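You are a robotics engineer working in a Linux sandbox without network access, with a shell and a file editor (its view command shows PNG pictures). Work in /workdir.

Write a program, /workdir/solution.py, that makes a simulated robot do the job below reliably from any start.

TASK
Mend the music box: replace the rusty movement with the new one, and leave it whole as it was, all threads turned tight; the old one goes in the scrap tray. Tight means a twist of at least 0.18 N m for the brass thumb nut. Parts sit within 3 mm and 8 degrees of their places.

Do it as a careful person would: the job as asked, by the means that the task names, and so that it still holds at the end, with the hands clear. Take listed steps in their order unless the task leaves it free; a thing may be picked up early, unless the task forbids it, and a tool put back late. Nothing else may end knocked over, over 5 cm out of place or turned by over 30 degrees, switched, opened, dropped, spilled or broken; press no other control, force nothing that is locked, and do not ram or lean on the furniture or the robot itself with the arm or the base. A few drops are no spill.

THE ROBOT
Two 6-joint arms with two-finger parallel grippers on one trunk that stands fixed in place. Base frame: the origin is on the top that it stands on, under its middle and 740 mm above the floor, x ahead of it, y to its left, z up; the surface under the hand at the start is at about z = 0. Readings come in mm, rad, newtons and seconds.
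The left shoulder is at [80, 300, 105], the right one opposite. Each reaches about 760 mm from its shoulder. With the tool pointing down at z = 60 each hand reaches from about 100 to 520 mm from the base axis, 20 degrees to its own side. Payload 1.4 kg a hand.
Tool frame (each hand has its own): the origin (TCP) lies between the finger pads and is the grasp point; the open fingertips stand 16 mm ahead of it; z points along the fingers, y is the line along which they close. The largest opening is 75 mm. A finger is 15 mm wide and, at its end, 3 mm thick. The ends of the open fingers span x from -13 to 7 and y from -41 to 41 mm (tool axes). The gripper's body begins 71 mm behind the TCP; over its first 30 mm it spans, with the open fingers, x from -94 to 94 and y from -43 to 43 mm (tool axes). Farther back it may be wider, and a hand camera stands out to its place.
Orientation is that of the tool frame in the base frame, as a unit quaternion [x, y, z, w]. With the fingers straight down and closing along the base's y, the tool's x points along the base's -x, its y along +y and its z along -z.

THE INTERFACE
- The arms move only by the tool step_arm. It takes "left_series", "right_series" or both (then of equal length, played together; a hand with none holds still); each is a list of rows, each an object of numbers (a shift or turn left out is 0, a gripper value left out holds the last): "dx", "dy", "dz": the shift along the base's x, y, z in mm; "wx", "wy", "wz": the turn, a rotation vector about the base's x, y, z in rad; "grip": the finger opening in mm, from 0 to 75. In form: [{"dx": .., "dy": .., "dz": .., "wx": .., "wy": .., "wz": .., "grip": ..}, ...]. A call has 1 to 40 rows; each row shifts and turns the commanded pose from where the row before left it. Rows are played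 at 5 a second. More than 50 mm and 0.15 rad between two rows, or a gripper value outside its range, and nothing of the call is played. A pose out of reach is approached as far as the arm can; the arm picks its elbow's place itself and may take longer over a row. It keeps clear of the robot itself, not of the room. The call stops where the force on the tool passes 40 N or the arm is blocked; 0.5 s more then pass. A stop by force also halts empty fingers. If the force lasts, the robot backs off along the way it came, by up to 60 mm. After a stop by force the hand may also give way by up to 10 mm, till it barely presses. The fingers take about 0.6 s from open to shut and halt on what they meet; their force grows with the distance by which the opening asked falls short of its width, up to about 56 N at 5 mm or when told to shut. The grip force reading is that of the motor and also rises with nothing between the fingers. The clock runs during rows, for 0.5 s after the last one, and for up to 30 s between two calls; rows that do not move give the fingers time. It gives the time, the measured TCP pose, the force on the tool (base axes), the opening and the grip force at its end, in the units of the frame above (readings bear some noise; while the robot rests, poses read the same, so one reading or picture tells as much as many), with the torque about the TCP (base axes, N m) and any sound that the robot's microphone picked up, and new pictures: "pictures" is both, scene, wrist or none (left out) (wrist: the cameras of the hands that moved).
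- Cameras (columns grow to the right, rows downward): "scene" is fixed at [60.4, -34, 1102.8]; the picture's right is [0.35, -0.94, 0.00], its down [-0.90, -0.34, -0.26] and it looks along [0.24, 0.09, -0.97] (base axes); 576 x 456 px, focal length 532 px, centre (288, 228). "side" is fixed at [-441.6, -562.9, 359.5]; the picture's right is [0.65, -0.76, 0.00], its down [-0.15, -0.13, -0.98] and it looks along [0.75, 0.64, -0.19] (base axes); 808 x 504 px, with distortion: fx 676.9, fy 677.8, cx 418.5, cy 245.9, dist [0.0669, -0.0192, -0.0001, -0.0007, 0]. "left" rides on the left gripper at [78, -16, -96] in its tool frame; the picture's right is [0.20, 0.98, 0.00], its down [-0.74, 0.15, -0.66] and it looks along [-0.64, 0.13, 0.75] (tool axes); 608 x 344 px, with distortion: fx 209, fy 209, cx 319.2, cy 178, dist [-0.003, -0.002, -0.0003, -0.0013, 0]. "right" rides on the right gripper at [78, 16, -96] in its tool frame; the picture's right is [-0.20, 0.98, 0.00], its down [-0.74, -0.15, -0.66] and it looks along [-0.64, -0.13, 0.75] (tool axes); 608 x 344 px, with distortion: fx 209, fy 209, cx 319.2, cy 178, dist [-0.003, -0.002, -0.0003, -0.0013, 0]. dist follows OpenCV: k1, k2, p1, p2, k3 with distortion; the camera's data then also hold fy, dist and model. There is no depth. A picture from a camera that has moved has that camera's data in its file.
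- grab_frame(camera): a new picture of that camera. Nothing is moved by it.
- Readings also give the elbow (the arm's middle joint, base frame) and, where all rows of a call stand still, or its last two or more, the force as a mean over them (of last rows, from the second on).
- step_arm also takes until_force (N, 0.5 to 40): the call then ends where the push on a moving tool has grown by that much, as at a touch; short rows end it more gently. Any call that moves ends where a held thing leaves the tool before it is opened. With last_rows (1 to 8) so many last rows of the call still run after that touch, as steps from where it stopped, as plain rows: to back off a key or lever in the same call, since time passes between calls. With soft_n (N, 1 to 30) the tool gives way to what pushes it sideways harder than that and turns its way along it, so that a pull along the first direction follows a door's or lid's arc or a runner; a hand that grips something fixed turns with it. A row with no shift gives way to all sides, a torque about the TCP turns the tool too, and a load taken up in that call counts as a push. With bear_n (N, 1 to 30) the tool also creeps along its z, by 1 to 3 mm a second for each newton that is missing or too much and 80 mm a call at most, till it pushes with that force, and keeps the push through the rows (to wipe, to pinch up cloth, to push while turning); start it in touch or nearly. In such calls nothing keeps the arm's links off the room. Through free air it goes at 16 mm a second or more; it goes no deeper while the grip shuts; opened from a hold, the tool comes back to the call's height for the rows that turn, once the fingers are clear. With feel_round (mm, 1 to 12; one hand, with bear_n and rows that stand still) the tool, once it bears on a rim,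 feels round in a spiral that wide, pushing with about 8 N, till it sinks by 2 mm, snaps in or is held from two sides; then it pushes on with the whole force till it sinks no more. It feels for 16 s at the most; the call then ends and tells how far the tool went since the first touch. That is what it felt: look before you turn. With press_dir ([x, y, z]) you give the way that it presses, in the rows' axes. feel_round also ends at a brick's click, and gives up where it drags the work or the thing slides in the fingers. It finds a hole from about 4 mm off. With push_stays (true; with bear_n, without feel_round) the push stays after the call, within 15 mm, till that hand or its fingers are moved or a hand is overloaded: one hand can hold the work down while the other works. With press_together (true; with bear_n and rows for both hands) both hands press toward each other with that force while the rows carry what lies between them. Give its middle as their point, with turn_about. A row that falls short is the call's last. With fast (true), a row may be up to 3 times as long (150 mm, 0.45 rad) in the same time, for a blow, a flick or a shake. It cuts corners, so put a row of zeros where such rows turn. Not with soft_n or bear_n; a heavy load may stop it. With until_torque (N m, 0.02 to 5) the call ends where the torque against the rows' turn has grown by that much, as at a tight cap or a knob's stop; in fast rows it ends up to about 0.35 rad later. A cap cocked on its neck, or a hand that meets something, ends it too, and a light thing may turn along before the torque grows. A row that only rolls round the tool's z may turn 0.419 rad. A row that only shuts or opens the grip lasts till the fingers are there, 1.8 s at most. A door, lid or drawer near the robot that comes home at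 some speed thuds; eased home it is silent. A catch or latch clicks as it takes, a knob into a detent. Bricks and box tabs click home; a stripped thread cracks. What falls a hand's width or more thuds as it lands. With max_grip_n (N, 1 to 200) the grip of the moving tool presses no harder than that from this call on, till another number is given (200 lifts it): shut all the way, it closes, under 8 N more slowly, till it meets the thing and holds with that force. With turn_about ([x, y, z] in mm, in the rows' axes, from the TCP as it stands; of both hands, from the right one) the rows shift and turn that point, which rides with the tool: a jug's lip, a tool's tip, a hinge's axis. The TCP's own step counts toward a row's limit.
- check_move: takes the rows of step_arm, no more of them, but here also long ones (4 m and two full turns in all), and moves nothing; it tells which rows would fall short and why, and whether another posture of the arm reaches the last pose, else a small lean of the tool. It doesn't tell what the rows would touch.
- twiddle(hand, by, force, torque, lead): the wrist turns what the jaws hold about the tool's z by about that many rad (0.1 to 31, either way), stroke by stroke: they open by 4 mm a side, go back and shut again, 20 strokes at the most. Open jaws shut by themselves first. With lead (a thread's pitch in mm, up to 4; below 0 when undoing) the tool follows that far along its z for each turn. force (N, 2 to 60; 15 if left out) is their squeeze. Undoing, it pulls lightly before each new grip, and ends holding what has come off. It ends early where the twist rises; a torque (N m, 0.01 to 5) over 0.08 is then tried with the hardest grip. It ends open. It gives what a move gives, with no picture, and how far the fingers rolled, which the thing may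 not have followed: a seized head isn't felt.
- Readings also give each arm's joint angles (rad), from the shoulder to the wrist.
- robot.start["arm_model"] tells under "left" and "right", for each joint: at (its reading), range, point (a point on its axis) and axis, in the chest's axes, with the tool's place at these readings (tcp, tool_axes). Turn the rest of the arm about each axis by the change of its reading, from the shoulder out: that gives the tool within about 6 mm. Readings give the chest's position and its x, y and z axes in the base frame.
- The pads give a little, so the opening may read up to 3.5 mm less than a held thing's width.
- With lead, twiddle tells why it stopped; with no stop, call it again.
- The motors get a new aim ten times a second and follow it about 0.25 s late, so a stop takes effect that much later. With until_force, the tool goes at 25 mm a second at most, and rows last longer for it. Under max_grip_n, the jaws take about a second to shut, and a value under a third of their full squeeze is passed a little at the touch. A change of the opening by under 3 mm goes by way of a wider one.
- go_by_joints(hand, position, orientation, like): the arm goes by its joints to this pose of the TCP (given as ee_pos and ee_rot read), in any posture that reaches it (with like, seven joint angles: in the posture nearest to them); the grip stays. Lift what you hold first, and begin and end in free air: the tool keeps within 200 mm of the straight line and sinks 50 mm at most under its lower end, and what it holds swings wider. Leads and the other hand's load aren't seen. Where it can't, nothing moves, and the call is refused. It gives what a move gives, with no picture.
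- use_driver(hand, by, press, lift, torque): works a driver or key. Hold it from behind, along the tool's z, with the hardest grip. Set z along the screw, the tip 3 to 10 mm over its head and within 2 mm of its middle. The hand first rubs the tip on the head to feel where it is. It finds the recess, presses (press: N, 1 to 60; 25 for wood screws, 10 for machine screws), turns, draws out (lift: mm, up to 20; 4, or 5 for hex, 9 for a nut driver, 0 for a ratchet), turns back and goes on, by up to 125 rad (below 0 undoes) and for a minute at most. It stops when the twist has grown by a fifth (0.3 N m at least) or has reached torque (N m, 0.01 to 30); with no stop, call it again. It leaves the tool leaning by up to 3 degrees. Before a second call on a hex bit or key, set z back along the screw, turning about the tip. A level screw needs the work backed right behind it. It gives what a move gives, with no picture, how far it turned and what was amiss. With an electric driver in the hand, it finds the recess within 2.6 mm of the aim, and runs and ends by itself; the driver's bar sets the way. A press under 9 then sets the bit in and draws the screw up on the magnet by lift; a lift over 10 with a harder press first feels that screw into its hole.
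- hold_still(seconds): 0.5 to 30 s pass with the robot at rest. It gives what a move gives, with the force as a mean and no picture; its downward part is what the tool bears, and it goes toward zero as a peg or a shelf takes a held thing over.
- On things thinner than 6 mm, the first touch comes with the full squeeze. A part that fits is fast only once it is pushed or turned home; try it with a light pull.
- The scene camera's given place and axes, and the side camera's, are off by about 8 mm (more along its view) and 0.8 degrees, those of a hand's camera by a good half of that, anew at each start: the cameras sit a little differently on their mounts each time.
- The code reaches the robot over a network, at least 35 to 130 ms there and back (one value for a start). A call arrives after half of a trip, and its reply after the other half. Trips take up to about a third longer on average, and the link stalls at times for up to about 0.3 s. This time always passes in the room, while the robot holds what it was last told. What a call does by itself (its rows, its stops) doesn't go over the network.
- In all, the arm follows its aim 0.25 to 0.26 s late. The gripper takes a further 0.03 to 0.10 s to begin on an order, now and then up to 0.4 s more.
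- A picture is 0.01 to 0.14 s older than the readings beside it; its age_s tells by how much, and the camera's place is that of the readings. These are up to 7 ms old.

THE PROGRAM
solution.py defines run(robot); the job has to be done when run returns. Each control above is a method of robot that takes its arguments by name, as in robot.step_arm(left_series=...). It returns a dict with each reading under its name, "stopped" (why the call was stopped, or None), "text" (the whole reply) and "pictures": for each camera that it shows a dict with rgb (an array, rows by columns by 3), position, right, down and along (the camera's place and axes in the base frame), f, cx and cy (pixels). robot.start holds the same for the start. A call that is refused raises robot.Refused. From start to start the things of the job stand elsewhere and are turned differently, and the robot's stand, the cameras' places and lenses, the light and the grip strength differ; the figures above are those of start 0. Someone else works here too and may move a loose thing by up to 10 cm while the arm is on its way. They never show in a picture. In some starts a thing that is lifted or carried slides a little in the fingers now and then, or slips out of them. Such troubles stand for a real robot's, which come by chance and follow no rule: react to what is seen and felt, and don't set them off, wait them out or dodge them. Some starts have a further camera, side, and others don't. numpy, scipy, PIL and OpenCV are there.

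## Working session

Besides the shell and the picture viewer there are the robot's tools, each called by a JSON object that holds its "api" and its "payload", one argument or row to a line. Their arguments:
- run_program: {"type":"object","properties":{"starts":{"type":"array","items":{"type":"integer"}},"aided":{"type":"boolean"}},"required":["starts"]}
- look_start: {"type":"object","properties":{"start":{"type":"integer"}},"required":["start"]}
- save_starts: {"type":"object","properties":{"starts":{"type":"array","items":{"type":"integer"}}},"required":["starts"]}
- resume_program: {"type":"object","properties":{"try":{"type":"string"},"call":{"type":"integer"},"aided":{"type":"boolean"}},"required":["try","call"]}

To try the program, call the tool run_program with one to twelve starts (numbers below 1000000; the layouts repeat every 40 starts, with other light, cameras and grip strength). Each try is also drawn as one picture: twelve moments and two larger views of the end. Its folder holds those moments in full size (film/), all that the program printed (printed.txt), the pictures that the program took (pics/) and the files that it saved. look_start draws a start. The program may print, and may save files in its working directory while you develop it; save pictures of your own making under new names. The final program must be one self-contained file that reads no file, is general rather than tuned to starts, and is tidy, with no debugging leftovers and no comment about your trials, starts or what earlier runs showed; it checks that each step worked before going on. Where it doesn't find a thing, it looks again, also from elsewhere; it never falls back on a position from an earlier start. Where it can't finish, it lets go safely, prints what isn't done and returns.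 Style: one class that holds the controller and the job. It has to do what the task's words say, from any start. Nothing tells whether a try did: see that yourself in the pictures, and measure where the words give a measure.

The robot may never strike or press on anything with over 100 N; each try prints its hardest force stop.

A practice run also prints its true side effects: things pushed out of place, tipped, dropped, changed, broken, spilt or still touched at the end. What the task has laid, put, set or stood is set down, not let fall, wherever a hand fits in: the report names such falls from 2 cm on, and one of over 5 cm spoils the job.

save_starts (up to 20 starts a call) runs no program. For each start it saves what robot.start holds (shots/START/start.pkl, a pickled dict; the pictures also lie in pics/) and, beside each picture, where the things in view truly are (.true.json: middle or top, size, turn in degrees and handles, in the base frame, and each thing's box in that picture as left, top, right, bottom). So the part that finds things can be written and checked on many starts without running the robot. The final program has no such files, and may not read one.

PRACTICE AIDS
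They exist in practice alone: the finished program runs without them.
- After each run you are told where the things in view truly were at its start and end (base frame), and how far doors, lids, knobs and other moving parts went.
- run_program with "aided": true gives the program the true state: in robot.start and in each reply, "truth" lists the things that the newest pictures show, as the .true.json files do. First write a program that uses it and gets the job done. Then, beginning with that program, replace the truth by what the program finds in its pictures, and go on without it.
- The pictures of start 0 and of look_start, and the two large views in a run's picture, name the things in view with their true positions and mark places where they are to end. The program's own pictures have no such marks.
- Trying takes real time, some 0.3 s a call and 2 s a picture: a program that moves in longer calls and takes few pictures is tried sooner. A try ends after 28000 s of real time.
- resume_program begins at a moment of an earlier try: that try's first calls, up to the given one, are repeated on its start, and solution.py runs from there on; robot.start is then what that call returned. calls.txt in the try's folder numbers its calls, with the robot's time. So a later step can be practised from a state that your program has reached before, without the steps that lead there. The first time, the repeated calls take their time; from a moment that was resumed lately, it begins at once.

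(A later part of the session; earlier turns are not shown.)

{"api": "run_program", "payload": {
  "starts": [2036,2000,2001,2002,2003,2004,2005,2006,2008,2009,2011,2012]
}}

```text
start 2036: the program ran to its end; ended at 1080 s after 518 calls; force stops 0; side effects: none; picture: runs/041_start2036/film.png
truly, at the start (base frame, mm): new movement middle [195.0, 51.0, 42.0], turned 111.0 degrees; pale wooden cover middle [340.0, 180.0, 58.0], turned -90.0 degrees; silver ring dish middle [340.0, 180.0, 70.0], turned -90.0 degrees; pink ring cone middle [340.0, 180.0, 103.0], turned -90.0 degrees; brass thumb nut middle [340.0, 247.0, 69.0], turned -90.0 degrees; brass thumb nut middle [340.0, 113.0, 69.0], turned -90.0 degrees; music scrap top [430.0, -83.0, 4.0], turned -121.0 degrees; music box case middle [340.0, 180.0, 44.0], turned -90.0 degrees; leaflet middle [591.0, 263.0, 133.0], turned -78.0 degrees; scrap tray middle [430.0, -83.0, 11.0], turned -121.0 degrees; blue parts mat middle [214.0, 72.0, 2.0], turned -74.0 degrees
truly, at the end (base frame, mm): pale wooden cover middle [340.0, 180.0, 58.0], turned -91.0 degrees; silver ring dish middle [339.0, 180.0, 70.0], turned -94.0 degrees; pink ring cone middle [340.0, 180.0, 103.0], turned -92.0 degrees; brass thumb nut middle [341.0, 247.0, 69.0], turned -44.0 degrees; brass thumb nut middle [339.0, 113.0, 69.0], turned -150.0 degrees; rusty movement middle [429.0, -84.0, 41.0], turned -31.0 degrees; music scrap top [430.0, -83.0, 4.0], turned -121.0 degrees; music box case middle [340.0, 180.0, 44.0], turned -91.0 degrees; blue parts mat middle [214.0, 72.0, 3.0], turned -74.0 degrees; leaflet middle [591.0, 263.0, 133.0], turned -78.0 degrees
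Trying again: a move ended early: stopped in row 8 (left hand): the held thing left the tool; the commanded pose is now the measured one
The music box is mended.

start 2000: the program ran to its end; ended at 951 s after 451 calls; force stops 0; side effects: none; picture: runs/041_start2000/film.png
truly, at the start (base frame, mm): new movement middle [175.0, 101.0, 40.0], turned -65.0 degrees; pale wooden cover middle [340.0, 180.0, 58.0], turned -90.0 degrees; silver ring dish middle [340.0, 180.0, 70.0], turned -90.0 degrees; pink ring cone middle [340.0, 180.0, 103.0], turned -90.0 degrees; brass thumb nut middle [340.0, 247.0, 69.0], turned -90.0 degrees; brass thumb nut middle [340.0, 113.0, 69.0], turned -90.0 degrees; music scrap top [321.0, -104.0, 4.0], turned -74.0 degrees; music box case middle [340.0, 180.0, 44.0], turned -90.0 degrees; leaflet middle [591.0, 266.0, 133.0], turned -101.0 degrees; scrap tray middle [321.0, -104.0, 11.0], turned -74.0 degrees; blue parts mat middle [152.0, 32.0, 2.0], turned -120.0 degrees; white stock tub middle [668.0, -644.0, 35.0], turned -90.0 degrees
truly, at the end (base frame, mm): new movement middle [339.0, 166.0, 59.0], turned -91.0 degrees; pale wooden cover middle [339.0, 180.0, 58.0], turned -91.0 degrees; silver ring dish middle [339.0, 179.0, 69.0], turned -91.0 degrees; pink ring cone middle [339.0, 179.0, 103.0], turned -92.0 degrees; brass thumb nut middle [341.0, 247.0, 69.0], turned -41.0 degrees; brass thumb nut middle [339.0, 113.0, 69.0], turned -8.0 degrees; rusty movement middle [321.0, -105.0, 41.0], turned -74.0 degrees; music scrap top [321.0, -104.0, 4.0], turned -74.0 degrees; music box case middle [340.0, 180.0, 44.0], turned -91.0 degrees; scrap tray middle [321.0, -104.0, 11.0], turned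 -74.0 degrees; leaflet middle [591.0, 266.0, 133.0], turned -101.0 degrees
The music box is mended.

start 2001: the program ran to its end; ended at 973 s after 479 calls; force stops 0; side effects: none; picture: runs/041_start2001/film.png
truly, at the start (base frame, mm): new movement middle [396.0, 172.0, 37.0], turned 34.0 degrees; pale wooden cover middle [290.0, 130.0, 58.0], turned -90.0 degrees; silver ring dish middle [290.0, 130.0, 70.0], turned -90.0 degrees; pink ring cone middle [290.0, 130.0, 103.0], turned -90.0 degrees; brass thumb nut middle [290.0, 197.0, 69.0], turned -90.0 degrees; brass thumb nut middle [290.0, 63.0, 69.0], turned -90.0 degrees; music scrap top [357.0, -147.0, 4.0], turned -92.0 degrees; scrap tray middle [357.0, -147.0, 11.0], turned -92.0 degrees; music box case middle [290.0, 130.0, 44.0], turned -90.0 degrees; leaflet middle [567.0, 155.0, 133.0], turned -88.0 degrees; blue parts mat middle [240.0, -80.0, 3.0], turned -90.0 degrees
truly, at the end (base frame, mm): new movement middle [290.0, 117.0, 59.0], turned -91.0 degrees; pale wooden cover middle [289.0, 130.0, 58.0], turned -91.0 degrees; silver ring dish middle [290.0, 129.0, 69.0], turned -93.0 degrees; pink ring cone middle [290.0, 129.0, 103.0], turned -91.0 degrees; brass thumb nut middle [291.0, 197.0, 69.0], turned -74.0 degrees; brass thumb nut middle [289.0, 63.0, 69.0], turned -114.0 degrees; rusty movement middle [357.0, -148.0, 41.0], turned 178.0 degrees; music scrap top [357.0, -147.0, 4.0], turned -92.0 degrees; music box case middle [290.0, 130.0, 44.0], turned -91.0 degrees; scrap tray middle [357.0, -147.0, 11.0], turned -92.0 degrees; blue parts mat middle [240.0, -80.0, 3.0], turned -90.0 degrees
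The music box is mended.

start 2002: the program ran to its end; ended at 1079 s after 511 calls; force stops 0; side effects: none; picture: runs/041_start2002/film.png
truly, at the start (base frame, mm): new movement middle [73.0, -122.0, 42.0], turned -89.0 degrees; pale wooden cover middle [240.0, 30.0, 58.0], turned -90.0 degrees; silver ring dish middle [240.0, 30.0, 70.0], turned -90.0 degrees; pink ring cone middle [240.0, 30.0, 103.0], turned -90.0 degrees; brass thumb nut middle [240.0, 97.0, 69.0], turned -90.0 degrees; brass thumb nut middle [240.0, -37.0, 69.0], turned -90.0 degrees; music scrap top [268.0, -186.0, 4.0], turned -111.0 degrees; scrap tray middle [268.0, -186.0, 11.0], turned -111.0 degrees; leaflet middle [502.0, 27.0, 133.0], turned -89.0 degrees; music box case middle [240.0, 30.0, 44.0], turned -90.0 degrees; blue parts mat middle [84.0, -165.0, 2.0], turned -72.0 degrees
truly, at the end (base frame, mm): new movement middle [241.0, 17.0, 59.0], turned -90.0 degrees; pale wooden cover middle [240.0, 29.0, 58.0], turned -90.0 degrees; silver ring dish middle [241.0, 30.0, 70.0], turned -91.0 degrees; pink ring cone middle [241.0, 30.0, 103.0], turned -91.0 degrees; brass thumb nut middle [241.0, 97.0, 69.0], turned -77.0 degrees; brass thumb nut middle [240.0, -37.0, 69.0], turned 5.0 degrees; rusty movement middle [269.0, -188.0, 41.0], turned -111.0 degrees; music scrap top [268.0, -186.0, 4.0], turned -111.0 degrees; scrap tray middle [268.0, -186.0, 11.0], turned -111.0 degrees; blue parts mat middle [84.0, -166.0, 3.0], turned -72.0 degrees
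The music box is mended.

start 2003: the program ran to its end; ended at 1108 s after 537 calls; force stops 0; side effects: none; picture: runs/041_start2003/film.png
truly, at the start (base frame, mm): new movement middle [180.0, -48.0, 37.0], turned 19.0 degrees; pale wooden cover middle [340.0, 80.0, 58.0], turned -90.0 degrees; silver ring dish middle [340.0, 80.0, 70.0], turned -90.0 degrees; pink ring cone middle [340.0, 80.0, 103.0], turned -90.0 degrees; brass thumb nut middle [340.0, 147.0, 69.0], turned -90.0 degrees; brass thumb nut middle [340.0, 13.0, 69.0], turned -90.0 degrees; music scrap top [414.0, -133.0, 4.0], turned -90.0 degrees; scrap tray middle [414.0, -133.0, 11.0], turned -90.0 degrees; blue parts mat middle [290.0, -130.0, 3.0], turned -90.0 degrees; music box case middle [340.0, 80.0, 44.0], turned -90.0 degrees; leaflet middle [631.0, 148.0, 133.0], turned -91.0 degrees
truly, at the end (base frame, mm): new movement middle [339.0, 66.0, 59.0], turned -91.0 degrees; pale wooden cover middle [339.0, 80.0, 58.0], turned -90.0 degrees; silver ring dish middle [339.0, 79.0, 70.0], turned -94.0 degrees; pink ring cone middle [339.0, 79.0, 103.0], turned -92.0 degrees; brass thumb nut middle [341.0, 147.0, 69.0], turned -72.0 degrees; brass thumb nut middle [339.0, 13.0, 69.0], turned -160.0 degrees; rusty movement middle [413.0, -137.0, 41.0], turned -90.0 degrees; music scrap top [414.0, -133.0, 4.0], turned -90.0 degrees; blue parts mat middle [290.0, -130.0, 3.0], turned -90.0 degrees; scrap tray middle [414.0, -133.0, 11.0], turned -90.0 degrees; music box case middle [340.0, 80.0, 44.0], turned -91.0 degrees
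Trying again: a move ended early: stopped in row 9 (left hand): the held thing left the tool; the commanded pose is now the measured one
Trying again: a move ended early: stopped in row 10 (left hand): the held thing left the tool; the commanded pose is now the measured one
The music box is mended.

start 2004: the program ran to its end; ended at 1101 s after 553 calls; force stops 0; side effects: none; picture: runs/041_start2004/film.png
truly, at the start (base frame, mm): new movement middle [217.0, 73.0, 37.0], turned 8.0 degrees; pale wooden cover middle [340.0, 30.0, 58.0], turned -90.0 degrees; silver ring dish middle [340.0, 30.0, 70.0], turned -90.0 degrees; pink ring cone middle [340.0, 30.0, 103.0], turned -90.0 degrees; brass thumb nut middle [340.0, 97.0, 69.0], turned -90.0 degrees; brass thumb nut middle [340.0, -37.0, 69.0], turned -90.0 degrees; music scrap top [492.0, -212.0, 4.0], turned -102.0 degrees; scrap tray middle [492.0, -212.0, 11.0], turned -102.0 degrees; leaflet middle [532.0, 152.0, 133.0], turned -84.0 degrees; blue parts mat middle [290.0, -180.0, 3.0], turned -90.0 degrees; music box case middle [340.0, 30.0, 44.0], turned -90.0 degrees
truly, at the end (base frame, mm): new movement middle [340.0, 17.0, 59.0], turned -91.0 degrees; pale wooden cover middle [340.0, 30.0, 58.0], turned -90.0 degrees; silver ring dish middle [341.0, 31.0, 70.0], turned -91.0 degrees; pink ring cone middle [341.0, 30.0, 103.0], turned -91.0 degrees; brass thumb nut middle [341.0, 97.0, 69.0], turned -45.0 degrees; brass thumb nut middle [340.0, -37.0, 69.0], turned -119.0 degrees; rusty movement middle [492.0, -215.0, 41.0], turned -103.0 degrees; music scrap top [492.0, -212.0, 4.0], turned -102.0 degrees; blue parts mat middle [290.0, -180.0, 3.0],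 turned -90.0 degrees; scrap tray middle [492.0, -212.0, 11.0], turned -102.0 degrees
Trying again: the right nut isn't tight
The music box is mended.

start 2005: the program ran to its end; ended at 2110 s after 484 calls; force stops 0; side effects: none; picture: runs/041_start2005/film.png
truly, at the start (base frame, mm): new movement middle [347.0, 32.0, 37.0], turned -32.0 degrees; pale wooden cover middle [240.0, 30.0, 58.0], turned -90.0 degrees; silver ring dish middle [240.0, 30.0, 70.0], turned -90.0 degrees; pink ring cone middle [240.0, 30.0, 103.0], turned -90.0 degrees; brass thumb nut middle [240.0, 97.0, 69.0], turned -90.0 degrees; brass thumb nut middle [240.0, -37.0, 69.0], turned -90.0 degrees; music scrap top [313.0, -183.0, 4.0], turned -96.0 degrees; scrap tray middle [313.0, -183.0, 11.0], turned -96.0 degrees; blue parts mat middle [190.0, -180.0, 3.0], turned -90.0 degrees; leaflet middle [512.0, 32.0, 133.0], turned -85.0 degrees; music box case middle [240.0, 30.0, 44.0], turned -90.0 degrees
truly, at the end (base frame, mm): new movement middle [348.0, 34.0, 37.0], turned -35.0 degrees; pale wooden cover middle [240.0, 29.0, 58.0], turned -90.0 degrees; silver ring dish middle [312.0, 275.0, 6.0], turned 157.0 degrees; pink ring cone middle [287.0, 200.0, 28.0], turned 135.0 degrees; brass thumb nut middle [336.0, 349.0, 7.0], turned -33.0 degrees; brass thumb nut middle [312.0, 18.0, 10.0], turned 125.0 degrees; rusty movement middle [240.0, 17.0, 59.0], turned -90.0 degrees; music scrap top [313.0, -183.0, 4.0], turned -96.0 degrees; blue parts mat middle [190.0, -180.0, 3.0], turned -90.0 degrees; scrap tray middle [313.0, -183.0, 11.0], turned -96.0 degrees
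Trying again: a move ended early: stopped in row 8 (right hand): the held thing left the tool; the commanded pose is now the measured one
Stopped, as the right nut couldn't be moved. Not done: take off the right nut; take off the cover; scrap the rusty movement; fit the new movement; fit the cover; fit the right nut; tighten the right nut; fit the left nut; tighten the left nut; fit the dish; fit the cone; clear the hands.

start 2006: the program ran to its end; ended at 1070 s after 521 calls; force stops 0; side effects: none; picture: runs/041_start2006/film.png
truly, at the start (base frame, mm): new movement middle [222.0, -157.0, 37.0], turned -127.0 degrees; pale wooden cover middle [340.0, 130.0, 58.0], turned -90.0 degrees; silver ring dish middle [340.0, 130.0, 70.0], turned -90.0 degrees; pink ring cone middle [340.0, 130.0, 103.0], turned -90.0 degrees; brass thumb nut middle [340.0, 197.0, 69.0], turned -90.0 degrees; brass thumb nut middle [340.0, 63.0, 69.0], turned -90.0 degrees; music scrap top [429.0, -137.0, 4.0], turned -91.0 degrees; music box case middle [340.0, 130.0, 44.0], turned -90.0 degrees; scrap tray middle [429.0, -137.0, 11.0], turned -91.0 degrees; blue parts mat middle [290.0, -80.0, 3.0], turned -90.0 degrees; leaflet middle [606.0, 118.0, 133.0], turned -90.0 degrees
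truly, at the end (base frame, mm): new movement middle [340.0, 116.0, 59.0], turned -90.0 degrees; pale wooden cover middle [340.0, 130.0, 58.0], turned -91.0 degrees; silver ring dish middle [339.0, 129.0, 69.0], turned -93.0 degrees; pink ring cone middle [339.0, 129.0, 103.0], turned -92.0 degrees; brass thumb nut middle [341.0, 197.0, 69.0], turned -108.0 degrees; brass thumb nut middle [339.0, 63.0, 69.0], turned -165.0 degrees; rusty movement middle [429.0, -137.0, 41.0], turned 88.0 degrees; music scrap top [429.0, -137.0, 4.0], turned -91.0 degrees; music box case middle [340.0, 130.0, 44.0], turned -91.0 degrees
The music box is mended.

start 2008: the program ran to its end; ended at 1030 s after 486 calls; force stops 0; side effects: none; picture: runs/041_start2008/film.png
truly, at the start (base frame, mm): new movement middle [320.0, -68.0, 40.0], turned 148.0 degrees; pale wooden cover middle [340.0, 80.0, 58.0], turned -90.0 degrees; silver ring dish middle [340.0, 80.0, 70.0], turned -90.0 degrees; pink ring cone middle [340.0, 80.0, 103.0], turned -90.0 degrees; brass thumb nut middle [340.0, 147.0, 69.0], turned -90.0 degrees; brass thumb nut middle [340.0, 13.0, 69.0], turned -90.0 degrees; music scrap top [442.0, -144.0, 4.0], turned -89.0 degrees; scrap tray middle [442.0, -144.0, 11.0], turned -89.0 degrees; blue parts mat middle [283.0, -131.0, 2.0], turned -97.0 degrees; music box case middle [340.0, 80.0, 44.0], turned -90.0 degrees; leaflet middle [620.0, 52.0, 133.0], turned -88.0 degrees
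truly, at the end (base frame, mm): new movement middle [340.0, 66.0, 59.0], turned -90.0 degrees; pale wooden cover middle [339.0, 80.0, 58.0], turned -91.0 degrees; silver ring dish middle [341.0, 79.0, 69.0], turned -91.0 degrees; pink ring cone middle [341.0, 79.0, 103.0], turned -91.0 degrees; brass thumb nut middle [341.0, 147.0, 69.0], turned -67.0 degrees; brass thumb nut middle [340.0, 13.0, 69.0], turned -127.0 degrees; rusty movement middle [441.0, -144.0, 41.0], turned -89.0 degrees; music scrap top [442.0, -144.0, 4.0], turned -89.0 degrees; blue parts mat middle [283.0, -131.0, 3.0], turned -97.0 degrees; music box case middle [340.0, 80.0, 44.0], turned -90.0 degrees
The music box is mended.

start 2009: the program ran to its end; ended at 1058 s after 499 calls; force stops 0; side effects: none; picture: runs/041_start2009/film.png
truly, at the start (base frame, mm): new movement middle [213.0, -315.0, 37.0], turned 73.0 degrees; pale wooden cover middle [340.0, -20.0, 58.0], turned -90.0 degrees; silver ring dish middle [340.0, -20.0, 70.0], turned -90.0 degrees; pink ring cone middle [340.0, -20.0, 103.0], turned -90.0 degrees; brass thumb nut middle [340.0, 47.0, 69.0], turned -90.0 degrees; brass thumb nut middle [340.0, -87.0, 69.0], turned -90.0 degrees; music scrap top [433.0, -240.0, 4.0], turned -96.0 degrees; scrap tray middle [433.0, -240.0, 11.0], turned -96.0 degrees; blue parts mat middle [290.0, -230.0, 3.0], turned -90.0 degrees; leaflet middle [540.0, 94.0, 133.0], turned -86.0 degrees; music box case middle [340.0, -20.0, 44.0], turned -90.0 degrees
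truly, at the end (base frame, mm): new movement middle [340.0, -34.0, 59.0], turned -91.0 degrees; pale wooden cover middle [339.0, -20.0, 58.0], turned -91.0 degrees; silver ring dish middle [341.0, -20.0, 70.0], turned -90.0 degrees; pink ring cone middle [341.0, -21.0, 103.0], turned -91.0 degrees; brass thumb nut middle [341.0, 47.0, 69.0], turned -70.0 degrees; brass thumb nut middle [339.0, -87.0, 69.0], turned -30.0 degrees; rusty movement middle [434.0, -241.0, 41.0], turned -96.0 degrees; music scrap top [433.0, -240.0, 4.0], turned -96.0 degrees; blue parts mat middle [290.0, -230.0, 3.0], turned -90.0 degrees; scrap tray middle [433.0, -240.0, 11.0], turned -96.0 degrees
The music box is mended.

start 2011: the program ran to its end; ended at 1059 s after 502 calls; force stops 0; side effects: none; picture: runs/041_start2011/film.png
truly, at the start (base frame, mm): new movement middle [291.0, -172.0, 37.0], turned 146.0 degrees; pale wooden cover middle [340.0, 130.0, 58.0], turned -90.0 degrees; silver ring dish middle [340.0, 130.0, 70.0], turned -90.0 degrees; pink ring cone middle [340.0, 130.0, 103.0], turned -90.0 degrees; brass thumb nut middle [340.0, 197.0, 69.0], turned -90.0 degrees; brass thumb nut middle [340.0, 63.0, 69.0], turned -90.0 degrees; music scrap top [435.0, -129.0, 4.0], turned -103.0 degrees; music box case middle [340.0, 130.0, 44.0], turned -90.0 degrees; leaflet middle [591.0, 237.0, 133.0], turned -93.0 degrees; scrap tray middle [435.0, -129.0, 11.0], turned -103.0 degrees; blue parts mat middle [290.0, -80.0, 3.0], turned -90.0 degrees
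truly, at the end (base frame, mm): new movement middle [340.0, 117.0, 59.0], turned -90.0 degrees; pale wooden cover middle [340.0, 131.0, 58.0], turned -91.0 degrees; silver ring dish middle [339.0, 130.0, 70.0], turned -93.0 degrees; pink ring cone middle [339.0, 130.0, 103.0], turned -91.0 degrees; brass thumb nut middle [341.0, 197.0, 69.0], turned -72.0 degrees; brass thumb nut middle [339.0, 63.0, 69.0], turned -127.0 degrees; rusty movement middle [436.0, -129.0, 41.0], turned -13.0 degrees; music scrap top [435.0, -129.0, 4.0], turned -103.0 degrees; music box case middle [340.0, 130.0, 44.0], turned -91.0 degrees; blue parts mat middle [290.0, -80.0, 3.0], turned -90.0 degrees
The music box is mended.

start 2012: the program ran to its end; ended at 937 s after 476 calls; force stops 0; side effects: none; picture: runs/041_start2012/film.png
truly, at the start (base frame, mm): new movement middle [216.0, -280.0, 40.0], turned -153.0 degrees; pale wooden cover middle [340.0, -20.0, 58.0], turned -90.0 degrees; silver ring dish middle [340.0, -20.0, 70.0], turned -90.0 degrees; pink ring cone middle [340.0, -20.0, 103.0], turned -90.0 degrees; brass thumb nut middle [340.0, 47.0, 69.0], turned -90.0 degrees; brass thumb nut middle [340.0, -87.0, 69.0], turned -90.0 degrees; music scrap top [423.0, -249.0, 4.0], turned -99.0 degrees; scrap tray middle [423.0, -249.0, 11.0], turned -99.0 degrees; blue parts mat middle [278.0, -254.0, 2.0], turned -69.0 degrees; leaflet middle [614.0, -106.0, 133.0], turned -87.0 degrees; music box case middle [340.0, -20.0, 44.0], turned -90.0 degrees
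truly, at the end (base frame, mm): new movement middle [339.0, -32.0, 59.0], turned -91.0 degrees; pale wooden cover middle [339.0, -20.0, 58.0], turned -90.0 degrees; silver ring dish middle [339.0, -19.0, 70.0], turned -91.0 degrees; pink ring cone middle [339.0, -19.0, 103.0], turned -94.0 degrees; brass thumb nut middle [341.0, 47.0, 69.0], turned -77.0 degrees; brass thumb nut middle [339.0, -87.0, 69.0], turned -75.0 degrees; rusty movement middle [422.0, -251.0, 41.0], turned -99.0 degrees; music scrap top [423.0, -249.0, 4.0], turned -99.0 degrees; blue parts mat middle [278.0, -254.0, 3.0], turned -69.0 degrees; scrap tray middle [423.0, -249.0, 11.0], turned -99.0 degrees
The music box is mended.
```

```bash
cd /workdir; ls runs/041_start2005 runs/041_start2005/film; ls runs/041_start2005/pics | wc -l; cat runs/041_start2005/printed.txt; grep -n "held thing" runs/041_start2005/calls.txt | head; sed -n 1,3p runs/041_start2005/calls.txt
```

```text
runs/041_start2005:
calls.txt
film
film.png
pics
printed.txt
solution.py

runs/041_start2005/film:
00_0s.png
01_75s.png
02_130s.png
03_190s.png
04_270s.png
05_371s.png
06_615s.png
07_912s.png
08_1279s.png
09_1560s.png
10_1857s.png
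11_2110s.png
344
Trying again: a move ended early: stopped in row 8 (right hand): the held thing left the tool; the commanded pose is now the measured one
Stopped, as the right nut couldn't be moved. Not done: take off the right nut; take off the cover; scrap the rusty movement; fit the new movement; fit the cover; fit the right nut; tighten the right nut; fit the left nut; tighten the left nut; fit the dish; fit the cone; clear the hands.
1 16.4 s step_arm
2 19.7 s step_arm
3 19.8 s grab_frame
```

View /workdir/runs/041_start2005/film.png

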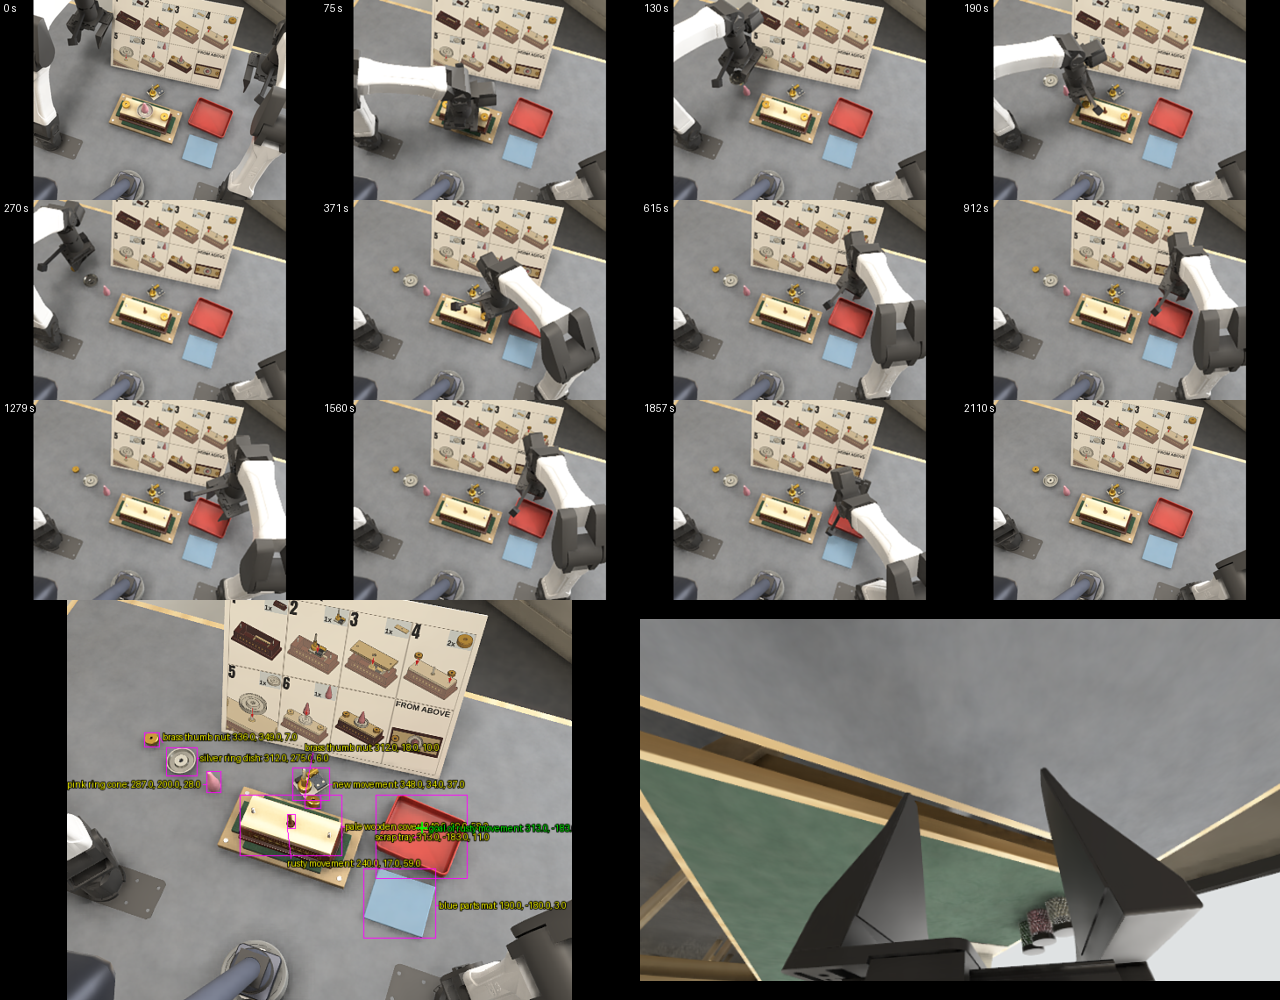

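```bash
cd /workdir; cat src/e_job.py
```

```text
    # ------------------------------------------------------------ planning

    def seat(self, name):
        parent, frame = SEATS[name][:2]
        return self.spindle if parent == "spindle" else parent, frame

    def play_of(self, name):
        play = SEATS[name][2]
        return [play, play, 0.2, 0.003, 0.003, 0.001 if kind(name) in ROUND else play / 40]

    def goals(self, name, base):
        """The poses that put a part in the tray or in its place on the box, the one that it had first."""
        if base == "tray":
            return [self.at("tray") @ upright(UP * 4, n * np.pi / 2) for n in range(4)]
        parent, frame = self.seat(name)
        return [self.at(parent) @ frame @ upright(UP * 0, n * np.pi / 12) for n in range(24 if kind(name) in ROUND else 1)]

    def efforts(self, hand, name, tools, base=None, shut=False):
        """How awkward each of these tool poses is for taking or leaving a part on a base; infinite if it can't be."""
        arm, known, keys = self.arms[hand], {}, [(np.round(tool, 2) + 0).tobytes() for tool in tools]
        obstacles, points = self.obstacles(hand, [name, base])[1:], hand_points(0 if shut else GRIPS[kind(name)][1])
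        lift = SEATS[name][3][0] + 4 if base == "board" else 25
        for key, tool in dict(zip(keys, tools)).items():
            known[key], lean = np.inf, np.pi - tilt(tool)
            low = self.reach(hand, tool) if base != "board" or lean < 0.3 else None
            high = None if low is None else self.reach(hand, raised(tool, lift), 0.15)
            if high is not None:
                room = gap(apply(np.array([raised(tool, by) for by in (0, lift, 60)]), points), obstacles)
                strain = np.linalg.norm(turn_of(forward(arm, high + self.offset(hand))[0] @ inv(tool)))
                if room > -1:
                    known[key] = (0.1 / min(self.slack(hand, low), self.slack(hand, high), 0.5) + 10 * strain + 3 * lean
                                  + 0.4 * max(-2 - apply(tool, points)[:, 2].min(), 0)
                                  + 12 / np.clip(room, 1, 30) + max(6 - room, 0) + max(190 - inmost(arm, tool), 0) / 25)
        return [known[key] for key in keys]

    def leaving(self, hand, name, base, grasps):
        """For each grasp and each goal, the effort of leaving a part there; dish and cone are best turned as they were."""
        tools = [goal @ grasp for grasp in grasps for goal in self.goals(name, base)]
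        costs = np.reshape(self.efforts(hand, name, tools, base), (len(grasps), -1))
        costs[:, 1:] += name in ("dish", "cone")
        return costs

    def clear_of_body(self, hand, tool):
        """Asks the robot whether it would let a hand come to a pose near an arm's foot or the pole between them."""
        arm, place = self.arms[hand], tool[:3, 3]
        nearest = min(self.arms.values(), key=lambda each: radius(each, place))
        if inmost(nearest, tool) > (215 if nearest is arm else 270) and np.hypot(*place[:2]) > 200:
            return True
        out, closer = bearing(arm, place), pose(-(4 if nearest is arm else 12) * toward(bearing(nearest, place)))
        way = [self.joints[hand]] + [self.reach(hand, frame, 0.3, 0.0) for frame in (
            pointing(arm["foot"] + toward(out) * 260 + UP * 140, out), raised(closer @ tool, 60), raised(closer @ tool, -4))]
        if any(joints is None for joints in way):
            return False
        path = sum((self.between(hand, a, b, 130) for a, b in zip(way, way[1:])), [])
        poses = [self.aim[hand]] + [forward(arm, joints)[0] for joints in path]
        rows = [rows_between(a, b, 100)[0] for a, b in zip(poses, poses[1:])]
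        short = self.robot.check_move(**{hand + "_series": rows}).get(hand + " hand would fall short", "")
        return not {str(len(rows) - 1), str(len(rows))} & set(short.split("(")[0].replace(",", " ").split())

    def grasps(self, name, frame, base, goal_base):
        """Each hand's ways to hold a part that is at this pose, with the effort of leaving it at its goal so held, which is
        RELAY if it can't. A toppled part is held from its top's side, so that it can be stood up."""
        yaws = np.array([-np.pi / 2, np.pi / 2] if name == "cover" else np.arange(24) * np.pi / 12)
        leans = (0, 0.25, 0.5) if kind(name) == "movement" and base != "board" else (0,)
        toppled = tilt(frame) > TOPPLED and name != "cover"
        if toppled:
            yaws, leans = yaws + np.arctan2(frame[2, 1], frame[2, 0]), np.outer((1, -1), tilt(frame) - np.arange(0.8, -0.5, -0.15)).ravel()
        elif base != "board" and frame[2, 3] > 5:
            leans = (0, 0.25, 0.5, -0.25, -0.5)
        point = np.subtract(GRIPS[kind(name)][0], PADS[:3, 3])
        grasps, ways = [pointing(point, yaw, lean) @ inv(PADS) for yaw in yaws for lean in leans], {}
        grasps = [grasp for grasp in grasps if not toppled or abs((frame @ grasp)[2, 1]) < 0.2
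                  and LEANS[0] - 0.1 < lean_of(frame @ grasp) < LEANS[1] + 0.1]
        for hand in HANDS:
            later = ([12 * abs(overlean(grasp)) for grasp in grasps] if toppled else np.zeros(len(grasps)) if not goal_base
                     else np.minimum(self.leaving(hand, name, goal_base, grasps).min(1), RELAY))
            ways[hand] = list(zip(np.add(later, 0.3 * (hand != self.active)), grasps))
        return ways

    def options(self, name, frame, base, ways):
        """The ways to take a part at a pose: (effort, hand, grasp)."""
        return [(cost + later, hand, grasp) for hand in HANDS for (later, grasp), cost in zip(
            ways[hand], self.efforts(hand, name, [frame @ grasp for _, grasp in ways[hand]], base)) if cost < np.inf]

    def base(self, name):
        """What a thing is on, other than the bare table."""
        if self.root(name) != name:
            return self.root(name)
        under = [other for other in ("tray", "mat") if other in self.frames and other != name]
        return next((other for other in under if gap(apply(self.at(name), POINTS[name]), [self.thing(other)]) < 1), None)

    def choose(self, name, goal_base):
        """Gives the work to the hand that suits a part best, and gives it and its grasp, if any. Ways that have failed count less."""
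        def effort(option):
            return option[0] + sum(0.3 + 4 * (np.linalg.norm(turn_of(frame @ option[2] @ inv(tool))) < 0.3)
                                   for hand, tool in self.failed if hand == option[1])

        for _ in range(6):
            frame, base, active = self.at(name), self.base(name), self.active
            for _, hand, grasp in sorted(self.options(name, frame, base, self.grasps(name, frame, base, goal_base)), key=effort):
                self.use(hand)
                if hand != active:
                    break
                if self.clear_of_body(hand, frame @ grasp):
                    return hand, grasp
                self.failed.append((hand, frame @ grasp))
        return None, None

    def free_spot(self, hand, name, goal_base):
        """A pose on the table for the part in the hand. With a goal, it is one from which some hand can take the part
        there; without, it leaves the ground between the arms free. A part left lying is turned so that it can be stood up."""
        arm, here, grasp = self.arms[hand], self.at(name), inv(self.frames[name])
        stand = grounded(POINTS[name], pose(axes=turn(grasp[:3, 1] * resting(name, grasp))))
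        goal_base, lying = None if overlean(grasp) else goal_base, tilt(stand) > TOPPLED
        target = self.goals(name, goal_base)[0] if goal_base else here

        def detour(place):
            shared = 0 if goal_base else max(500 - max(radius(other, place) for other in self.arms.values()), 0)
            return (np.linalg.norm(place - here[:3, 3]) + np.linalg.norm(place - target[:3, 3])
                    + 4 * max(abs(radius(arm, place) - 290) - 50, 0) + 8 * shared)

        ways = {other: [way for way in found if way[0] < RELAY]
                for other, found in self.grasps(name, np.eye(4), None, goal_base).items()}
        things, mat = self.obstacles(hand, ["mat"])[3:], [self.thing(mat) for mat in self.frames if mat == "mat"]
        best, tried = (np.inf, None), 0
        for place in sorted(grid(np.arange(110, 460, 25), np.arange(-425, 551, 25), [0]), key=detour):
            if not 200 < radius(arm, place) < 450 or gap(place, things) < 50:
                continue
            frames = [upright(place, heading(here) + n * np.pi / 8) @ stand for n in range(16)]
            frames = [frame for frame in frames for points in [apply(frame, POINTS[name])]
                      if gap(points, things) > 30 and gap(points, mat) > 12 and -460 < points[:, 1].min() < 500]
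            costs = np.add(self.efforts(hand, name, [frame @ grasp for frame in frames]),
                           [0.1 * abs(wrap(heading(frame) - heading(here))) + 0.05 * tried for frame in frames])
            for cost, frame in sorted(zip(costs, frames), key=lambda entry: entry[0])[:16 if lying else 8:2]:
                if cost < best[0] and (goal_base or lying):
                    onward = self.options(name, frame, None, self.grasps(name, frame, None, None) if lying else ways)
                    cost += min([option[0] for option in onward], default=np.inf)
                if cost < best[0] and self.clear_of_body(hand, frame @ grasp):
                    best = cost, frame
            tried += best[0] < np.inf
            if tried > 20 or tried > 4 and best[0] < (4 if goal_base else 2):
                break
        if best[1] is None:
            raise RuntimeError("there is no free spot for the " + name)
        return best[1]

    # ------------------------------------------------------------ finding loose things

    def find(self, camera, shots, name, centre, reach):
        """Looks for a thing again near a centre. One that lies in its place on the box rides on the box again."""
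        parent, seat = self.seat(name) if name in SEATS else (name, None)
        placed, seeds = self.root(parent) == "board", [self.at(name)] * (name not in self.lost)
        if placed and name in self.astray and np.linalg.norm((self.at(parent) @ seat - pose(centre))[:2, 3]) < reach[0]:
            seeds += [self.at(parent) @ raised(seat, by) for by in np.arange(0, SEATS[name][3][-1] + 1, 5)]
        if not self.spot(camera, shots, name, SHAPES[name], stands(name, heading(self.at(name)), name in self.astray), centre,
                         reach, 0.28 if name == "dish" else 0.4 if camera in HANDS else 0.35, seeds):
            return False
        self.unsure.add(name)
        if placed:
            off = step_of(inv(seat) @ self.relative(name, parent)[0])
            if np.hypot(*off[:2]) < 4 and off[2] < SEATS[name][3][0] and np.hypot(*off[3:5]) < 0.25:
                self.attach(name, parent, [0] * 6)
        return True

    def confirm(self, hand, name):
        """Checks with the hand's camera that a loose thing is where it is taken to be, and finds it anew if not."""
        before, reach = self.at(name), 20 if name in self.astray else 130
        if name in self.unsure:
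            self.look(hand)
        elif self.look(hand, name)[name] > least(name) + 0.1:
            return True
        if (self.find(hand, [self.shot(hand, self.view, name, before[:3, 3])], name, before[:3, 3], (reach, reach))
                and self.measure(hand, self.view, name) > least(name)):
            self.unsure.discard(name)
            return np.abs(step_of(inv(before) @ self.at(name)) / [10, 10, 10, 0.2, 0.2, 0.25]).max() < 1
        self.enter(name, None, before, [5, 5, 3, 0.07, 0.07, 0.07])
        self.search(name)
        return False

    def search(self, name):
        """Looks for a thing that has gone astray: from several sides of where it last was, then with the fixed cameras."""
        hand, shots = self.active, []
        last = self.astray.setdefault(name, self.at(name)[:3, 3])
        self.lost.add(name)
        self.attach(name, None, [0] * 6)
        if not self.held(hand):
            self.jaws(hand, 75)
        for swing in (1.2, 0, -1.2):
            if self.peek(hand, last, swing, 40, 150):
                self.look(hand)
                shots.append(self.shot(hand, self.view, name, last))
        if not any(self.find(hand, shots, name, last, (reach, reach)) for reach in (110, 260)):
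            self.park(hand)
            views = {camera: self.picture(camera) for camera in self.fixed}
            if not any(self.find(camera, [self.shot(camera, view, name, MIDDLE)], name, MIDDLE, (280, 520)) for camera, view in views.items()):
                raise RuntimeError("the %s can't be found" % name)
            self.astray[name] = self.at(name)[:3, 3]
        self.lost.discard(name)

    # ------------------------------------------------------------ taking and leaving parts

    def above(self, name):
        """How far the tool has to rise from its grasp of a part for the fingertips to be well over it."""
        return SHAPES[name]["high"][2] - GRIPS[kind(name)][0][2] + TIP + 14

    def approach(self, hand, name, grasp):
        """Brings the open fingers round a part. Tells whether it was still where the grasp was planned."""
        loose = self.root(name) == name
        self.travel(hand, raised(self.at(name) @ grasp, self.above(name) + 15 * loose), GRIPS[kind(name)][1], 0.5)
        if loose and not self.confirm(hand, name):
            return False
        if not loose:
            self.look(hand)
        goal = self.at(name) @ grasp
        self.slide(hand, raised(goal, self.above(name)), goal, lean=0.5, free=True)
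        if self.look(hand, *[name] * loose)[name] < 0.7 * least(name) and loose:
            self.unsure.add(name)
            return False
        self.settle(hand, self.at(name) @ grasp, 1.5, 3)
        return True

    def grip(self, hand, name, force=None):
        """Closes the fingers on a part; a little higher or lower if they meet something wider or narrower."""
        _, opening, usual, width = GRIPS[kind(name)]
        for _ in range(3):
            excess = self.jaws(hand, 0, force or usual) - width
            if abs(excess) < 3:
                return
            self.jaws(hand, opening)
            self.slide(hand, raised(self.at(hand), 3 * np.sign(excess)), lean=0.2)
        raise RuntimeError("the fingers didn't close on the " + name)

    def gripping(self, hand, name):
        width = GRIPS[kind(name)][3]
        return self.now[hand + "_grip_force"] > 5 and (4 if kind(name) in TAPERED else width - 3) < self.opening(hand) < width + 3

    def hold(self, hand, name):
        """Takes a gripped part as riding in the hand, midway between the fingers and flat on their pads."""
        self.astray.pop(name, None)
        self.failed = []
        self.attach(name, hand, [0.4, 0.4, 0.4, 0.01, 0.01, 0.01])
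        frame, point = self.frames[name], np.subtract(GRIPS[kind(name)][0], PADS[:3, 3])
        across = frame[1, :3] * ((1, 0, 0) if name == "cover" else (1, 1, 0))
< truncated lines 245-317 >
...(self.at(name))),
                      [np.inf, np.inf, 0.05, 0.002, 0.002, np.inf])
        self.slide(hand, raised(self.at(hand), self.above(name)), pace=10, lean=0.5)
        if self.look(hand, name)[name] < least(name):
            self.unsure.add(name)

    def fit(self, hand, name, goal):
        """Lowers the part in the hand into its place on the box, lets go and sees that it sits."""
        parent, seat = self.seat(name)
        local = inv(self.at(parent)) @ goal
        mouths, floor = SEATS[name][3], THREAD * (kind(name) == "nut")

        def over(by, shift=(0, 0, 0), yaw=0.0):
            return pose(shift) @ raised(self.at(parent) @ local, by) @ upright(UP * 0, yaw) @ inv(self.frames[name])

        def height():
            return (inv(local) @ self.relative(name, parent)[0])[2, 3]

        self.travel(hand, over(mouths[0] + 14), lean=0.4)
        self.check_grip(hand, name)
        for mouth in mouths:
            self.slide(hand, over(max(height() - 3, mouth + 5)), over(mouth + 5), lean=0.3, free=True)
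            self.check_grip(hand, name)
            for shift in PROBES:
                self.settle(hand, over(mouth + 3.5, shift), 0.6)
                if not any(shift):
                    self.check_grip(hand, name)
                    self.settle(hand, over(mouth + 3.5), 0.6)
                self.slide(hand, over(mouth - 9, shift), pace=2, lean=0.3)
                if height() < mouth - 3:
                    break
                self.slide(hand, over(mouth + 5, shift), lean=0.3)
            else:
                raise RuntimeError("the %s doesn't go in" % name)
        self.slide(hand, raised(self.at(hand), floor - 4 - height()), pace=4, lean=0.3)
        for attempt in range(4):
            if height() < floor + leeway(name)[1] and (attempt or name != "cover"):
                break
            hops = [over(floor + 1.5 + 3.5 * (-1) ** n, toward(0.9 * n + attempt) * 2.5, 0.02 * np.sin(0.6 * n + attempt))
                    for n in range(10)]
            self.slide(hand, *hops, over(floor - 3 - attempt), pace=8, lean=0.3)
        self.release(hand, name, parent)
        self.slide(hand, raised(self.at(hand), self.above(name)), pace=8, lean=0.5)
        self.loosen("case", [0.4, 0.4, 0, 0, 0, 0.004])
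        self.inspect(hand, name, raised(local, floor))

    def inspect(self, hand, name, seat):
        """Sees that a part sits at this pose on what bears it, also from other sides if it shows badly or seems off."""
        parent, most = self.parent[name], leeway(name)
        for swing in (None, 1.2, -1.2):
            if swing is None or self.peek(hand, self.at(name)[:3, 3], swing, 60, 150):
                merit = self.look(hand, name)[name]
                off = step_of(inv(seat) @ self.frames[name])
                off = np.array([np.hypot(*off[:2]), off[2], np.hypot(*off[3:5])])
                if merit > SEEN and (off < most).all():
                    break
        if (off > most).any():
            raise RuntimeError("the %s doesn't sit in its place" % name)
        self.know(name, parent, seat, self.play_of(name)[:5] + [np.inf])

    def deliver(self, hand, name, base):
        """Takes the part in the hand to the tray or the box, or failing that nearer to it. Tells whether it got there."""
        grasp = inv(self.frames[name])
        costs = self.leaving(hand, name, base, [grasp])[0] if base and abs(lean_of(grasp)) < 0.6 else [np.inf]
        if min(costs) > RELAY:
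            self.set_down(hand, name, self.free_spot(hand, name, base))
            return base is None and name not in self.lost
        goal = min(zip(costs, self.goals(name, base)),
                   key=lambda entry: entry[0] + 0.1 * abs(wrap(heading(entry[1]) - heading(self.at(name)))))[1]
        if base == "board":
            self.fit(hand, name, goal)
            return True
        local = inv(self.at("tray")) @ goal
        self.travel(hand, raised(goal, 40) @ inv(self.frames[name]), lean=0.4)
        if not self.confirm(hand, "tray"):
            return False
        self.set_down(hand, name, self.at("tray") @ local)
        return True

    def bring(self, name, base=None):
        """Brings a part to the box, the tray or a free spot on the table, whatever goes wrong on the way."""
        setbacks = 0
        for _ in range(36):
            hand = self.root(name)
            try:
                if name in self.lost or (not self.gripping(hand, name) if hand in HANDS else setbacks > 1):
                    setbacks = 0
                    self.search(name)
                elif hand not in HANDS:
                    self.take_up(name, base)
                    setbacks *= self.root(name) not in HANDS
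                elif setbacks > 1:
                    setbacks = 0
                    self.set_down(hand, name, self.free_spot(hand, name, base))
                elif self.deliver(hand, name, base):
                    return
            except (RuntimeError, ValueError, self.robot.Refused) as setback:
                print("Trying again:", setback)
                setbacks += 1
        raise RuntimeError("the %s couldn't be moved" % name)

    # ------------------------------------------------------------ the thumb nuts

    def swing(self, name):
        """The hand that can roll farthest round a nut, and the lowest and highest yaw of that roll."""
        place, best = apply(self.at("case") @ self.seat(name)[1], GRIPS["nut"][0]), (-np.inf, None, 0, 0)
        for hand, arm in self.arms.items():
            yaws = bearing(arm, place) + np.arange(-1.8, 1.81, 0.15)
            costs = self.efforts(hand, name, [pointing(place, yaw) for yaw in yaws], "board")
            for low in range(len(yaws)):
                for high in range(low + 5, len(yaws)):
                    worth = yaws[high] - yaws[low] - 0.3 * max(costs[low:high + 1]) - 0.1 * (hand != self.active)
                    best = max(best, (worth, hand, yaws[low], yaws[high]), key=lambda entry: entry[0])
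        if best[1] is None:
            raise RuntimeError("no hand can turn the " + name)
        return best[1:]

    def come_to(self, name, end):
        """Brings a hand round a nut at one end of its roll: 0 for the lowest yaw, 1 for the highest."""
        self.use(self.swing(name)[0])
        hand, *ends = self.swing(name)
        self.use(hand)
        self.approach(hand, name, inv(self.at(name)) @ pointing(apply(self.at(name), GRIPS["nut"][0]), ends[end]))
        return hand, *ends

    def roll(self, hand, name, start, end, lift=0.0, gripped=True, **options):
        """Rolls the hand round a nut from one yaw to another; a gripped nut follows its thread."""
        place, rise = apply(self.at(name), GRIPS["nut"][0]), gripped * (end - start) / (2 * np.pi) * PITCH
        n = int(abs(end - start) / 0.3) + 1
        path = [self.reach(hand, pointing(place + UP * (rise + lift) * share, start + (end - start) * share), 0.1, 0.0)
                for share in np.arange(1, n + 1) / n]
        if any(joints is None for joints in path):
            raise RuntimeError("the roll round the %s is out of reach" % name)
        whole = self.play(hand, path, fast=n > 1, free=not gripped, **options)
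        self.frames[name] = raised(self.frames[name], rise * whole)
        return whole

    def regrip(self, hand, name, yaw, force=None):
        """Lets go of a nut, rolls round it to a yaw and grips it again."""
        self.jaws(hand, 36)
        out = bearing(self.arms[hand], self.at(name)[:3, 3])
        self.roll(hand, name, out + wrap(heading(self.at(hand)) + np.pi - out), yaw, gripped=False, rest=1)
        if force:
            self.settle(hand, pointing(apply(self.at(name), GRIPS["nut"][0]), yaw), 1.0, 2)
        self.grip(hand, name, force)

    def unscrew(self, name):
        """Turns a nut to just short of its thread's end, then off."""
        hand, low, high = self.come_to(name, 0)
        self.grip(hand, name, 200)
        for stroke in range(int(self.wound[name] / (high - low)) + 6):
            angle, whole = self.wound[name] / max(np.ceil(self.wound[name] / (high - low)), 1), False
            if angle > 0.01:
                whole = self.roll(hand, name, low, low + angle, 1.0, **(dict(until_torque=0.25) if stroke else {}))
                self.wound[name] -= angle * whole
            last = not whole or self.wound[name] < 0.01
            self.regrip(hand, name, low + BACK * last)
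            if last:
                if self.comes_off(hand, name, low, min(low + 3 * BACK, high)):
                    return
                self.regrip(hand, name, low)
        raise RuntimeError("the %s doesn't come off" % name)

    def comes_off(self, hand, name, low, high):
        """Turns a nut back a little, as it locks if it has caught the thread anew, then on and up. Tells whether it is free."""
        self.roll(hand, name, low + BACK, low)
        seat, grasp, level = self.frames[name], self.relative(name, hand)[0], self.at(hand)[2, 3]

        def rise(by):
            self.slide(hand, raised(self.at(hand), level + by - self.at(hand)[2, 3]), pace=4, lean=0.3)

        if self.roll(hand, name, low, high, 6.0, until_torque=0.25):
            self.frames[name] = inv(self.at("case")) @ self.at(hand) @ grasp
            self.hold(hand, name)
            rise(12)
            if self.case_stands(hand, name):
                rise(22)
                self.check_grip(hand, name)
                return True
        rise(-1)
        self.enter(name, "case", seat, self.play_of(name))
        return False

    def case_stands(self, hand, name):
        """Whether a picture suits the case standing on its board better than hanging from this nut."""
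        view, side, merits = self.picture(hand), np.sign(self.seat(name)[1][1, 3]), []
        self.loosen("case", [0.5, 0.5, 0, 0, 0, 0.005])
        self.measure(hand, view, "board")
        standing, edge = self.frames["case"], pose((0, -side * SHAPES["case"]["high"][1], 0))
        for angle in (0.07, 0.048, 0):
            self.frames["case"] = standing @ edge @ pose(axes=turn((side * angle, 0, 0))) @ inv(edge)
            merits.append(sum(fit[3] for part in ("case", "cover", self.spindle) if (fit := self.match(hand, view, part))))
        return merits[-1] >= max(merits)

    def tighten(self, name):
        """Runs a nut down its stud with a light grip, then tightens it by small steps with the hardest."""
        hand, low, high = self.come_to(name, 1)
        running, seat = [], self.seat(name)[1]
        self.grip(hand, name)
        for _ in range(int((TURNS + 2) * 2 * np.pi / (high - low)) + 1):
            if not self.roll(hand, name, high, low, until_torque=0.15):
                break
            running.append(self.now[hand + "_wrist_torque"][2])
            self.frames[name][2, 3] = max(self.frames[name][2, 3], seat[2, 3])
            self.regrip(hand, name, high)
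        self.regrip(hand, name, high, 200)
        twist, idle = 0.0, np.median(running or [0.1])
        for yaw in np.arange(high, max(low, high - 2.0), -0.08):
            self.roll(hand, name, yaw, yaw - 0.08, rest=2)
            twist = max(twist, self.now[hand + "_wrist_torque"][2] - idle)
            if twist > TIGHT:
                break
        self.jaws(hand, 40)
        self.slide(hand, raised(self.at(hand), self.above(name)), pace=8, lean=0.5)
        self.loosen("case", [0.6, 0.6, 0, 0, 0, 0.006])
        self.loosen(name, [0, 0, 1.5, 0, 0, 0])
        self.look(hand)
        if twist < 0.22 or self.frames[name][2, 3] > seat[2, 3] + 2:
            raise RuntimeError("the %s isn't tight" % name)

    # ------------------------------------------------------------ the job

    def prepare(self):
        """Finds what the hands have to avoid, takes them out of the view, and then finds everything."""
        missing = self.survey("scene", view_of(self.robot.start["pictures"]["scene"]), ["board", "leaflet"])
        missing = [name for name in SURVEY if name != "board" or name in missing]
        for hand in HANDS:
            self.park(hand)
        self.frames.pop("leaflet", None)
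        for camera in self.fixed:
            missing = missing and self.survey(camera, self.picture(camera), missing)
        if set(missing) - {"mat", "leaflet"}:
            raise RuntimeError("not found: " + ", ".join(missing))

    def fasten(self, name):
        """Tightens a nut; if that fails twice, it is taken off and put on afresh."""
        for attempt in range(4):
            try:
                return self.tighten(name)
            except (RuntimeError, ValueError, self.robot.Refused) as setback:
                print("Trying again:", setback)
                self.jaws(self.active, GRIPS["nut"][1])
            if attempt == 1:
                risen = self.frames[name][2, 3] - self.seat(name)[1][2, 3]
                self.wound[name] = max(TURNS - risen / PITCH - 1, 0) * 2 * np.pi
                self.bring(name, "board")
        raise RuntimeError("the %s couldn't be tightened" % name)

    def renew(self):
        self.bring("new movement", "board")
        self.spindle = "new movement"

    def steps(self):
        nuts, step = ["left nut", "right nut"], functools.partial
        return ([("find the things", self.prepare)]
                + [("take off the " + name, step(self.bring, name)) for name in ["cone", "dish"] + nuts + ["cover"]]
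                + [("scrap the rusty movement", step(self.bring, "rusty movement", "tray")),
                   ("fit the new movement", self.renew), ("fit the cover", step(self.bring, "cover", "board"))]
                + [pair for name in nuts[::-1] for pair in (("fit the " + name, step(self.bring, name, "board")),
                                                            ("tighten the " + name, step(self.fasten, name)))]
                + [("fit the " + name, step(self.bring, name, "board")) for name in ("dish", "cone")]
                + [("clear the hands", lambda: self.park(self.active))])

    def give_up(self):
        """Sets down what a hand still holds and takes the hand away."""
        hand = self.active
        try:
            name = hand and self.held(hand)
            if name and self.gripping(hand, name):
                self.set_down(hand, name, self.free_spot(hand, name, None))
            if hand:
                self.jaws(hand, 75)
                self.park(hand)
        except (RuntimeError, ValueError, self.robot.Refused) as setback:
            print("The hand couldn't be cleared:", setback)

    def mend(self):
        steps = self.steps()
        for number, (_, step) in enumerate(steps):
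            try:
                step()
            except (RuntimeError, ValueError, self.robot.Refused) as setback:
                self.give_up()
                print("Stopped, as %s. Not done: %s." % (setback, "; ".join(label for label, _ in steps[number:])))
                return
        print("The music box is mended.")
```

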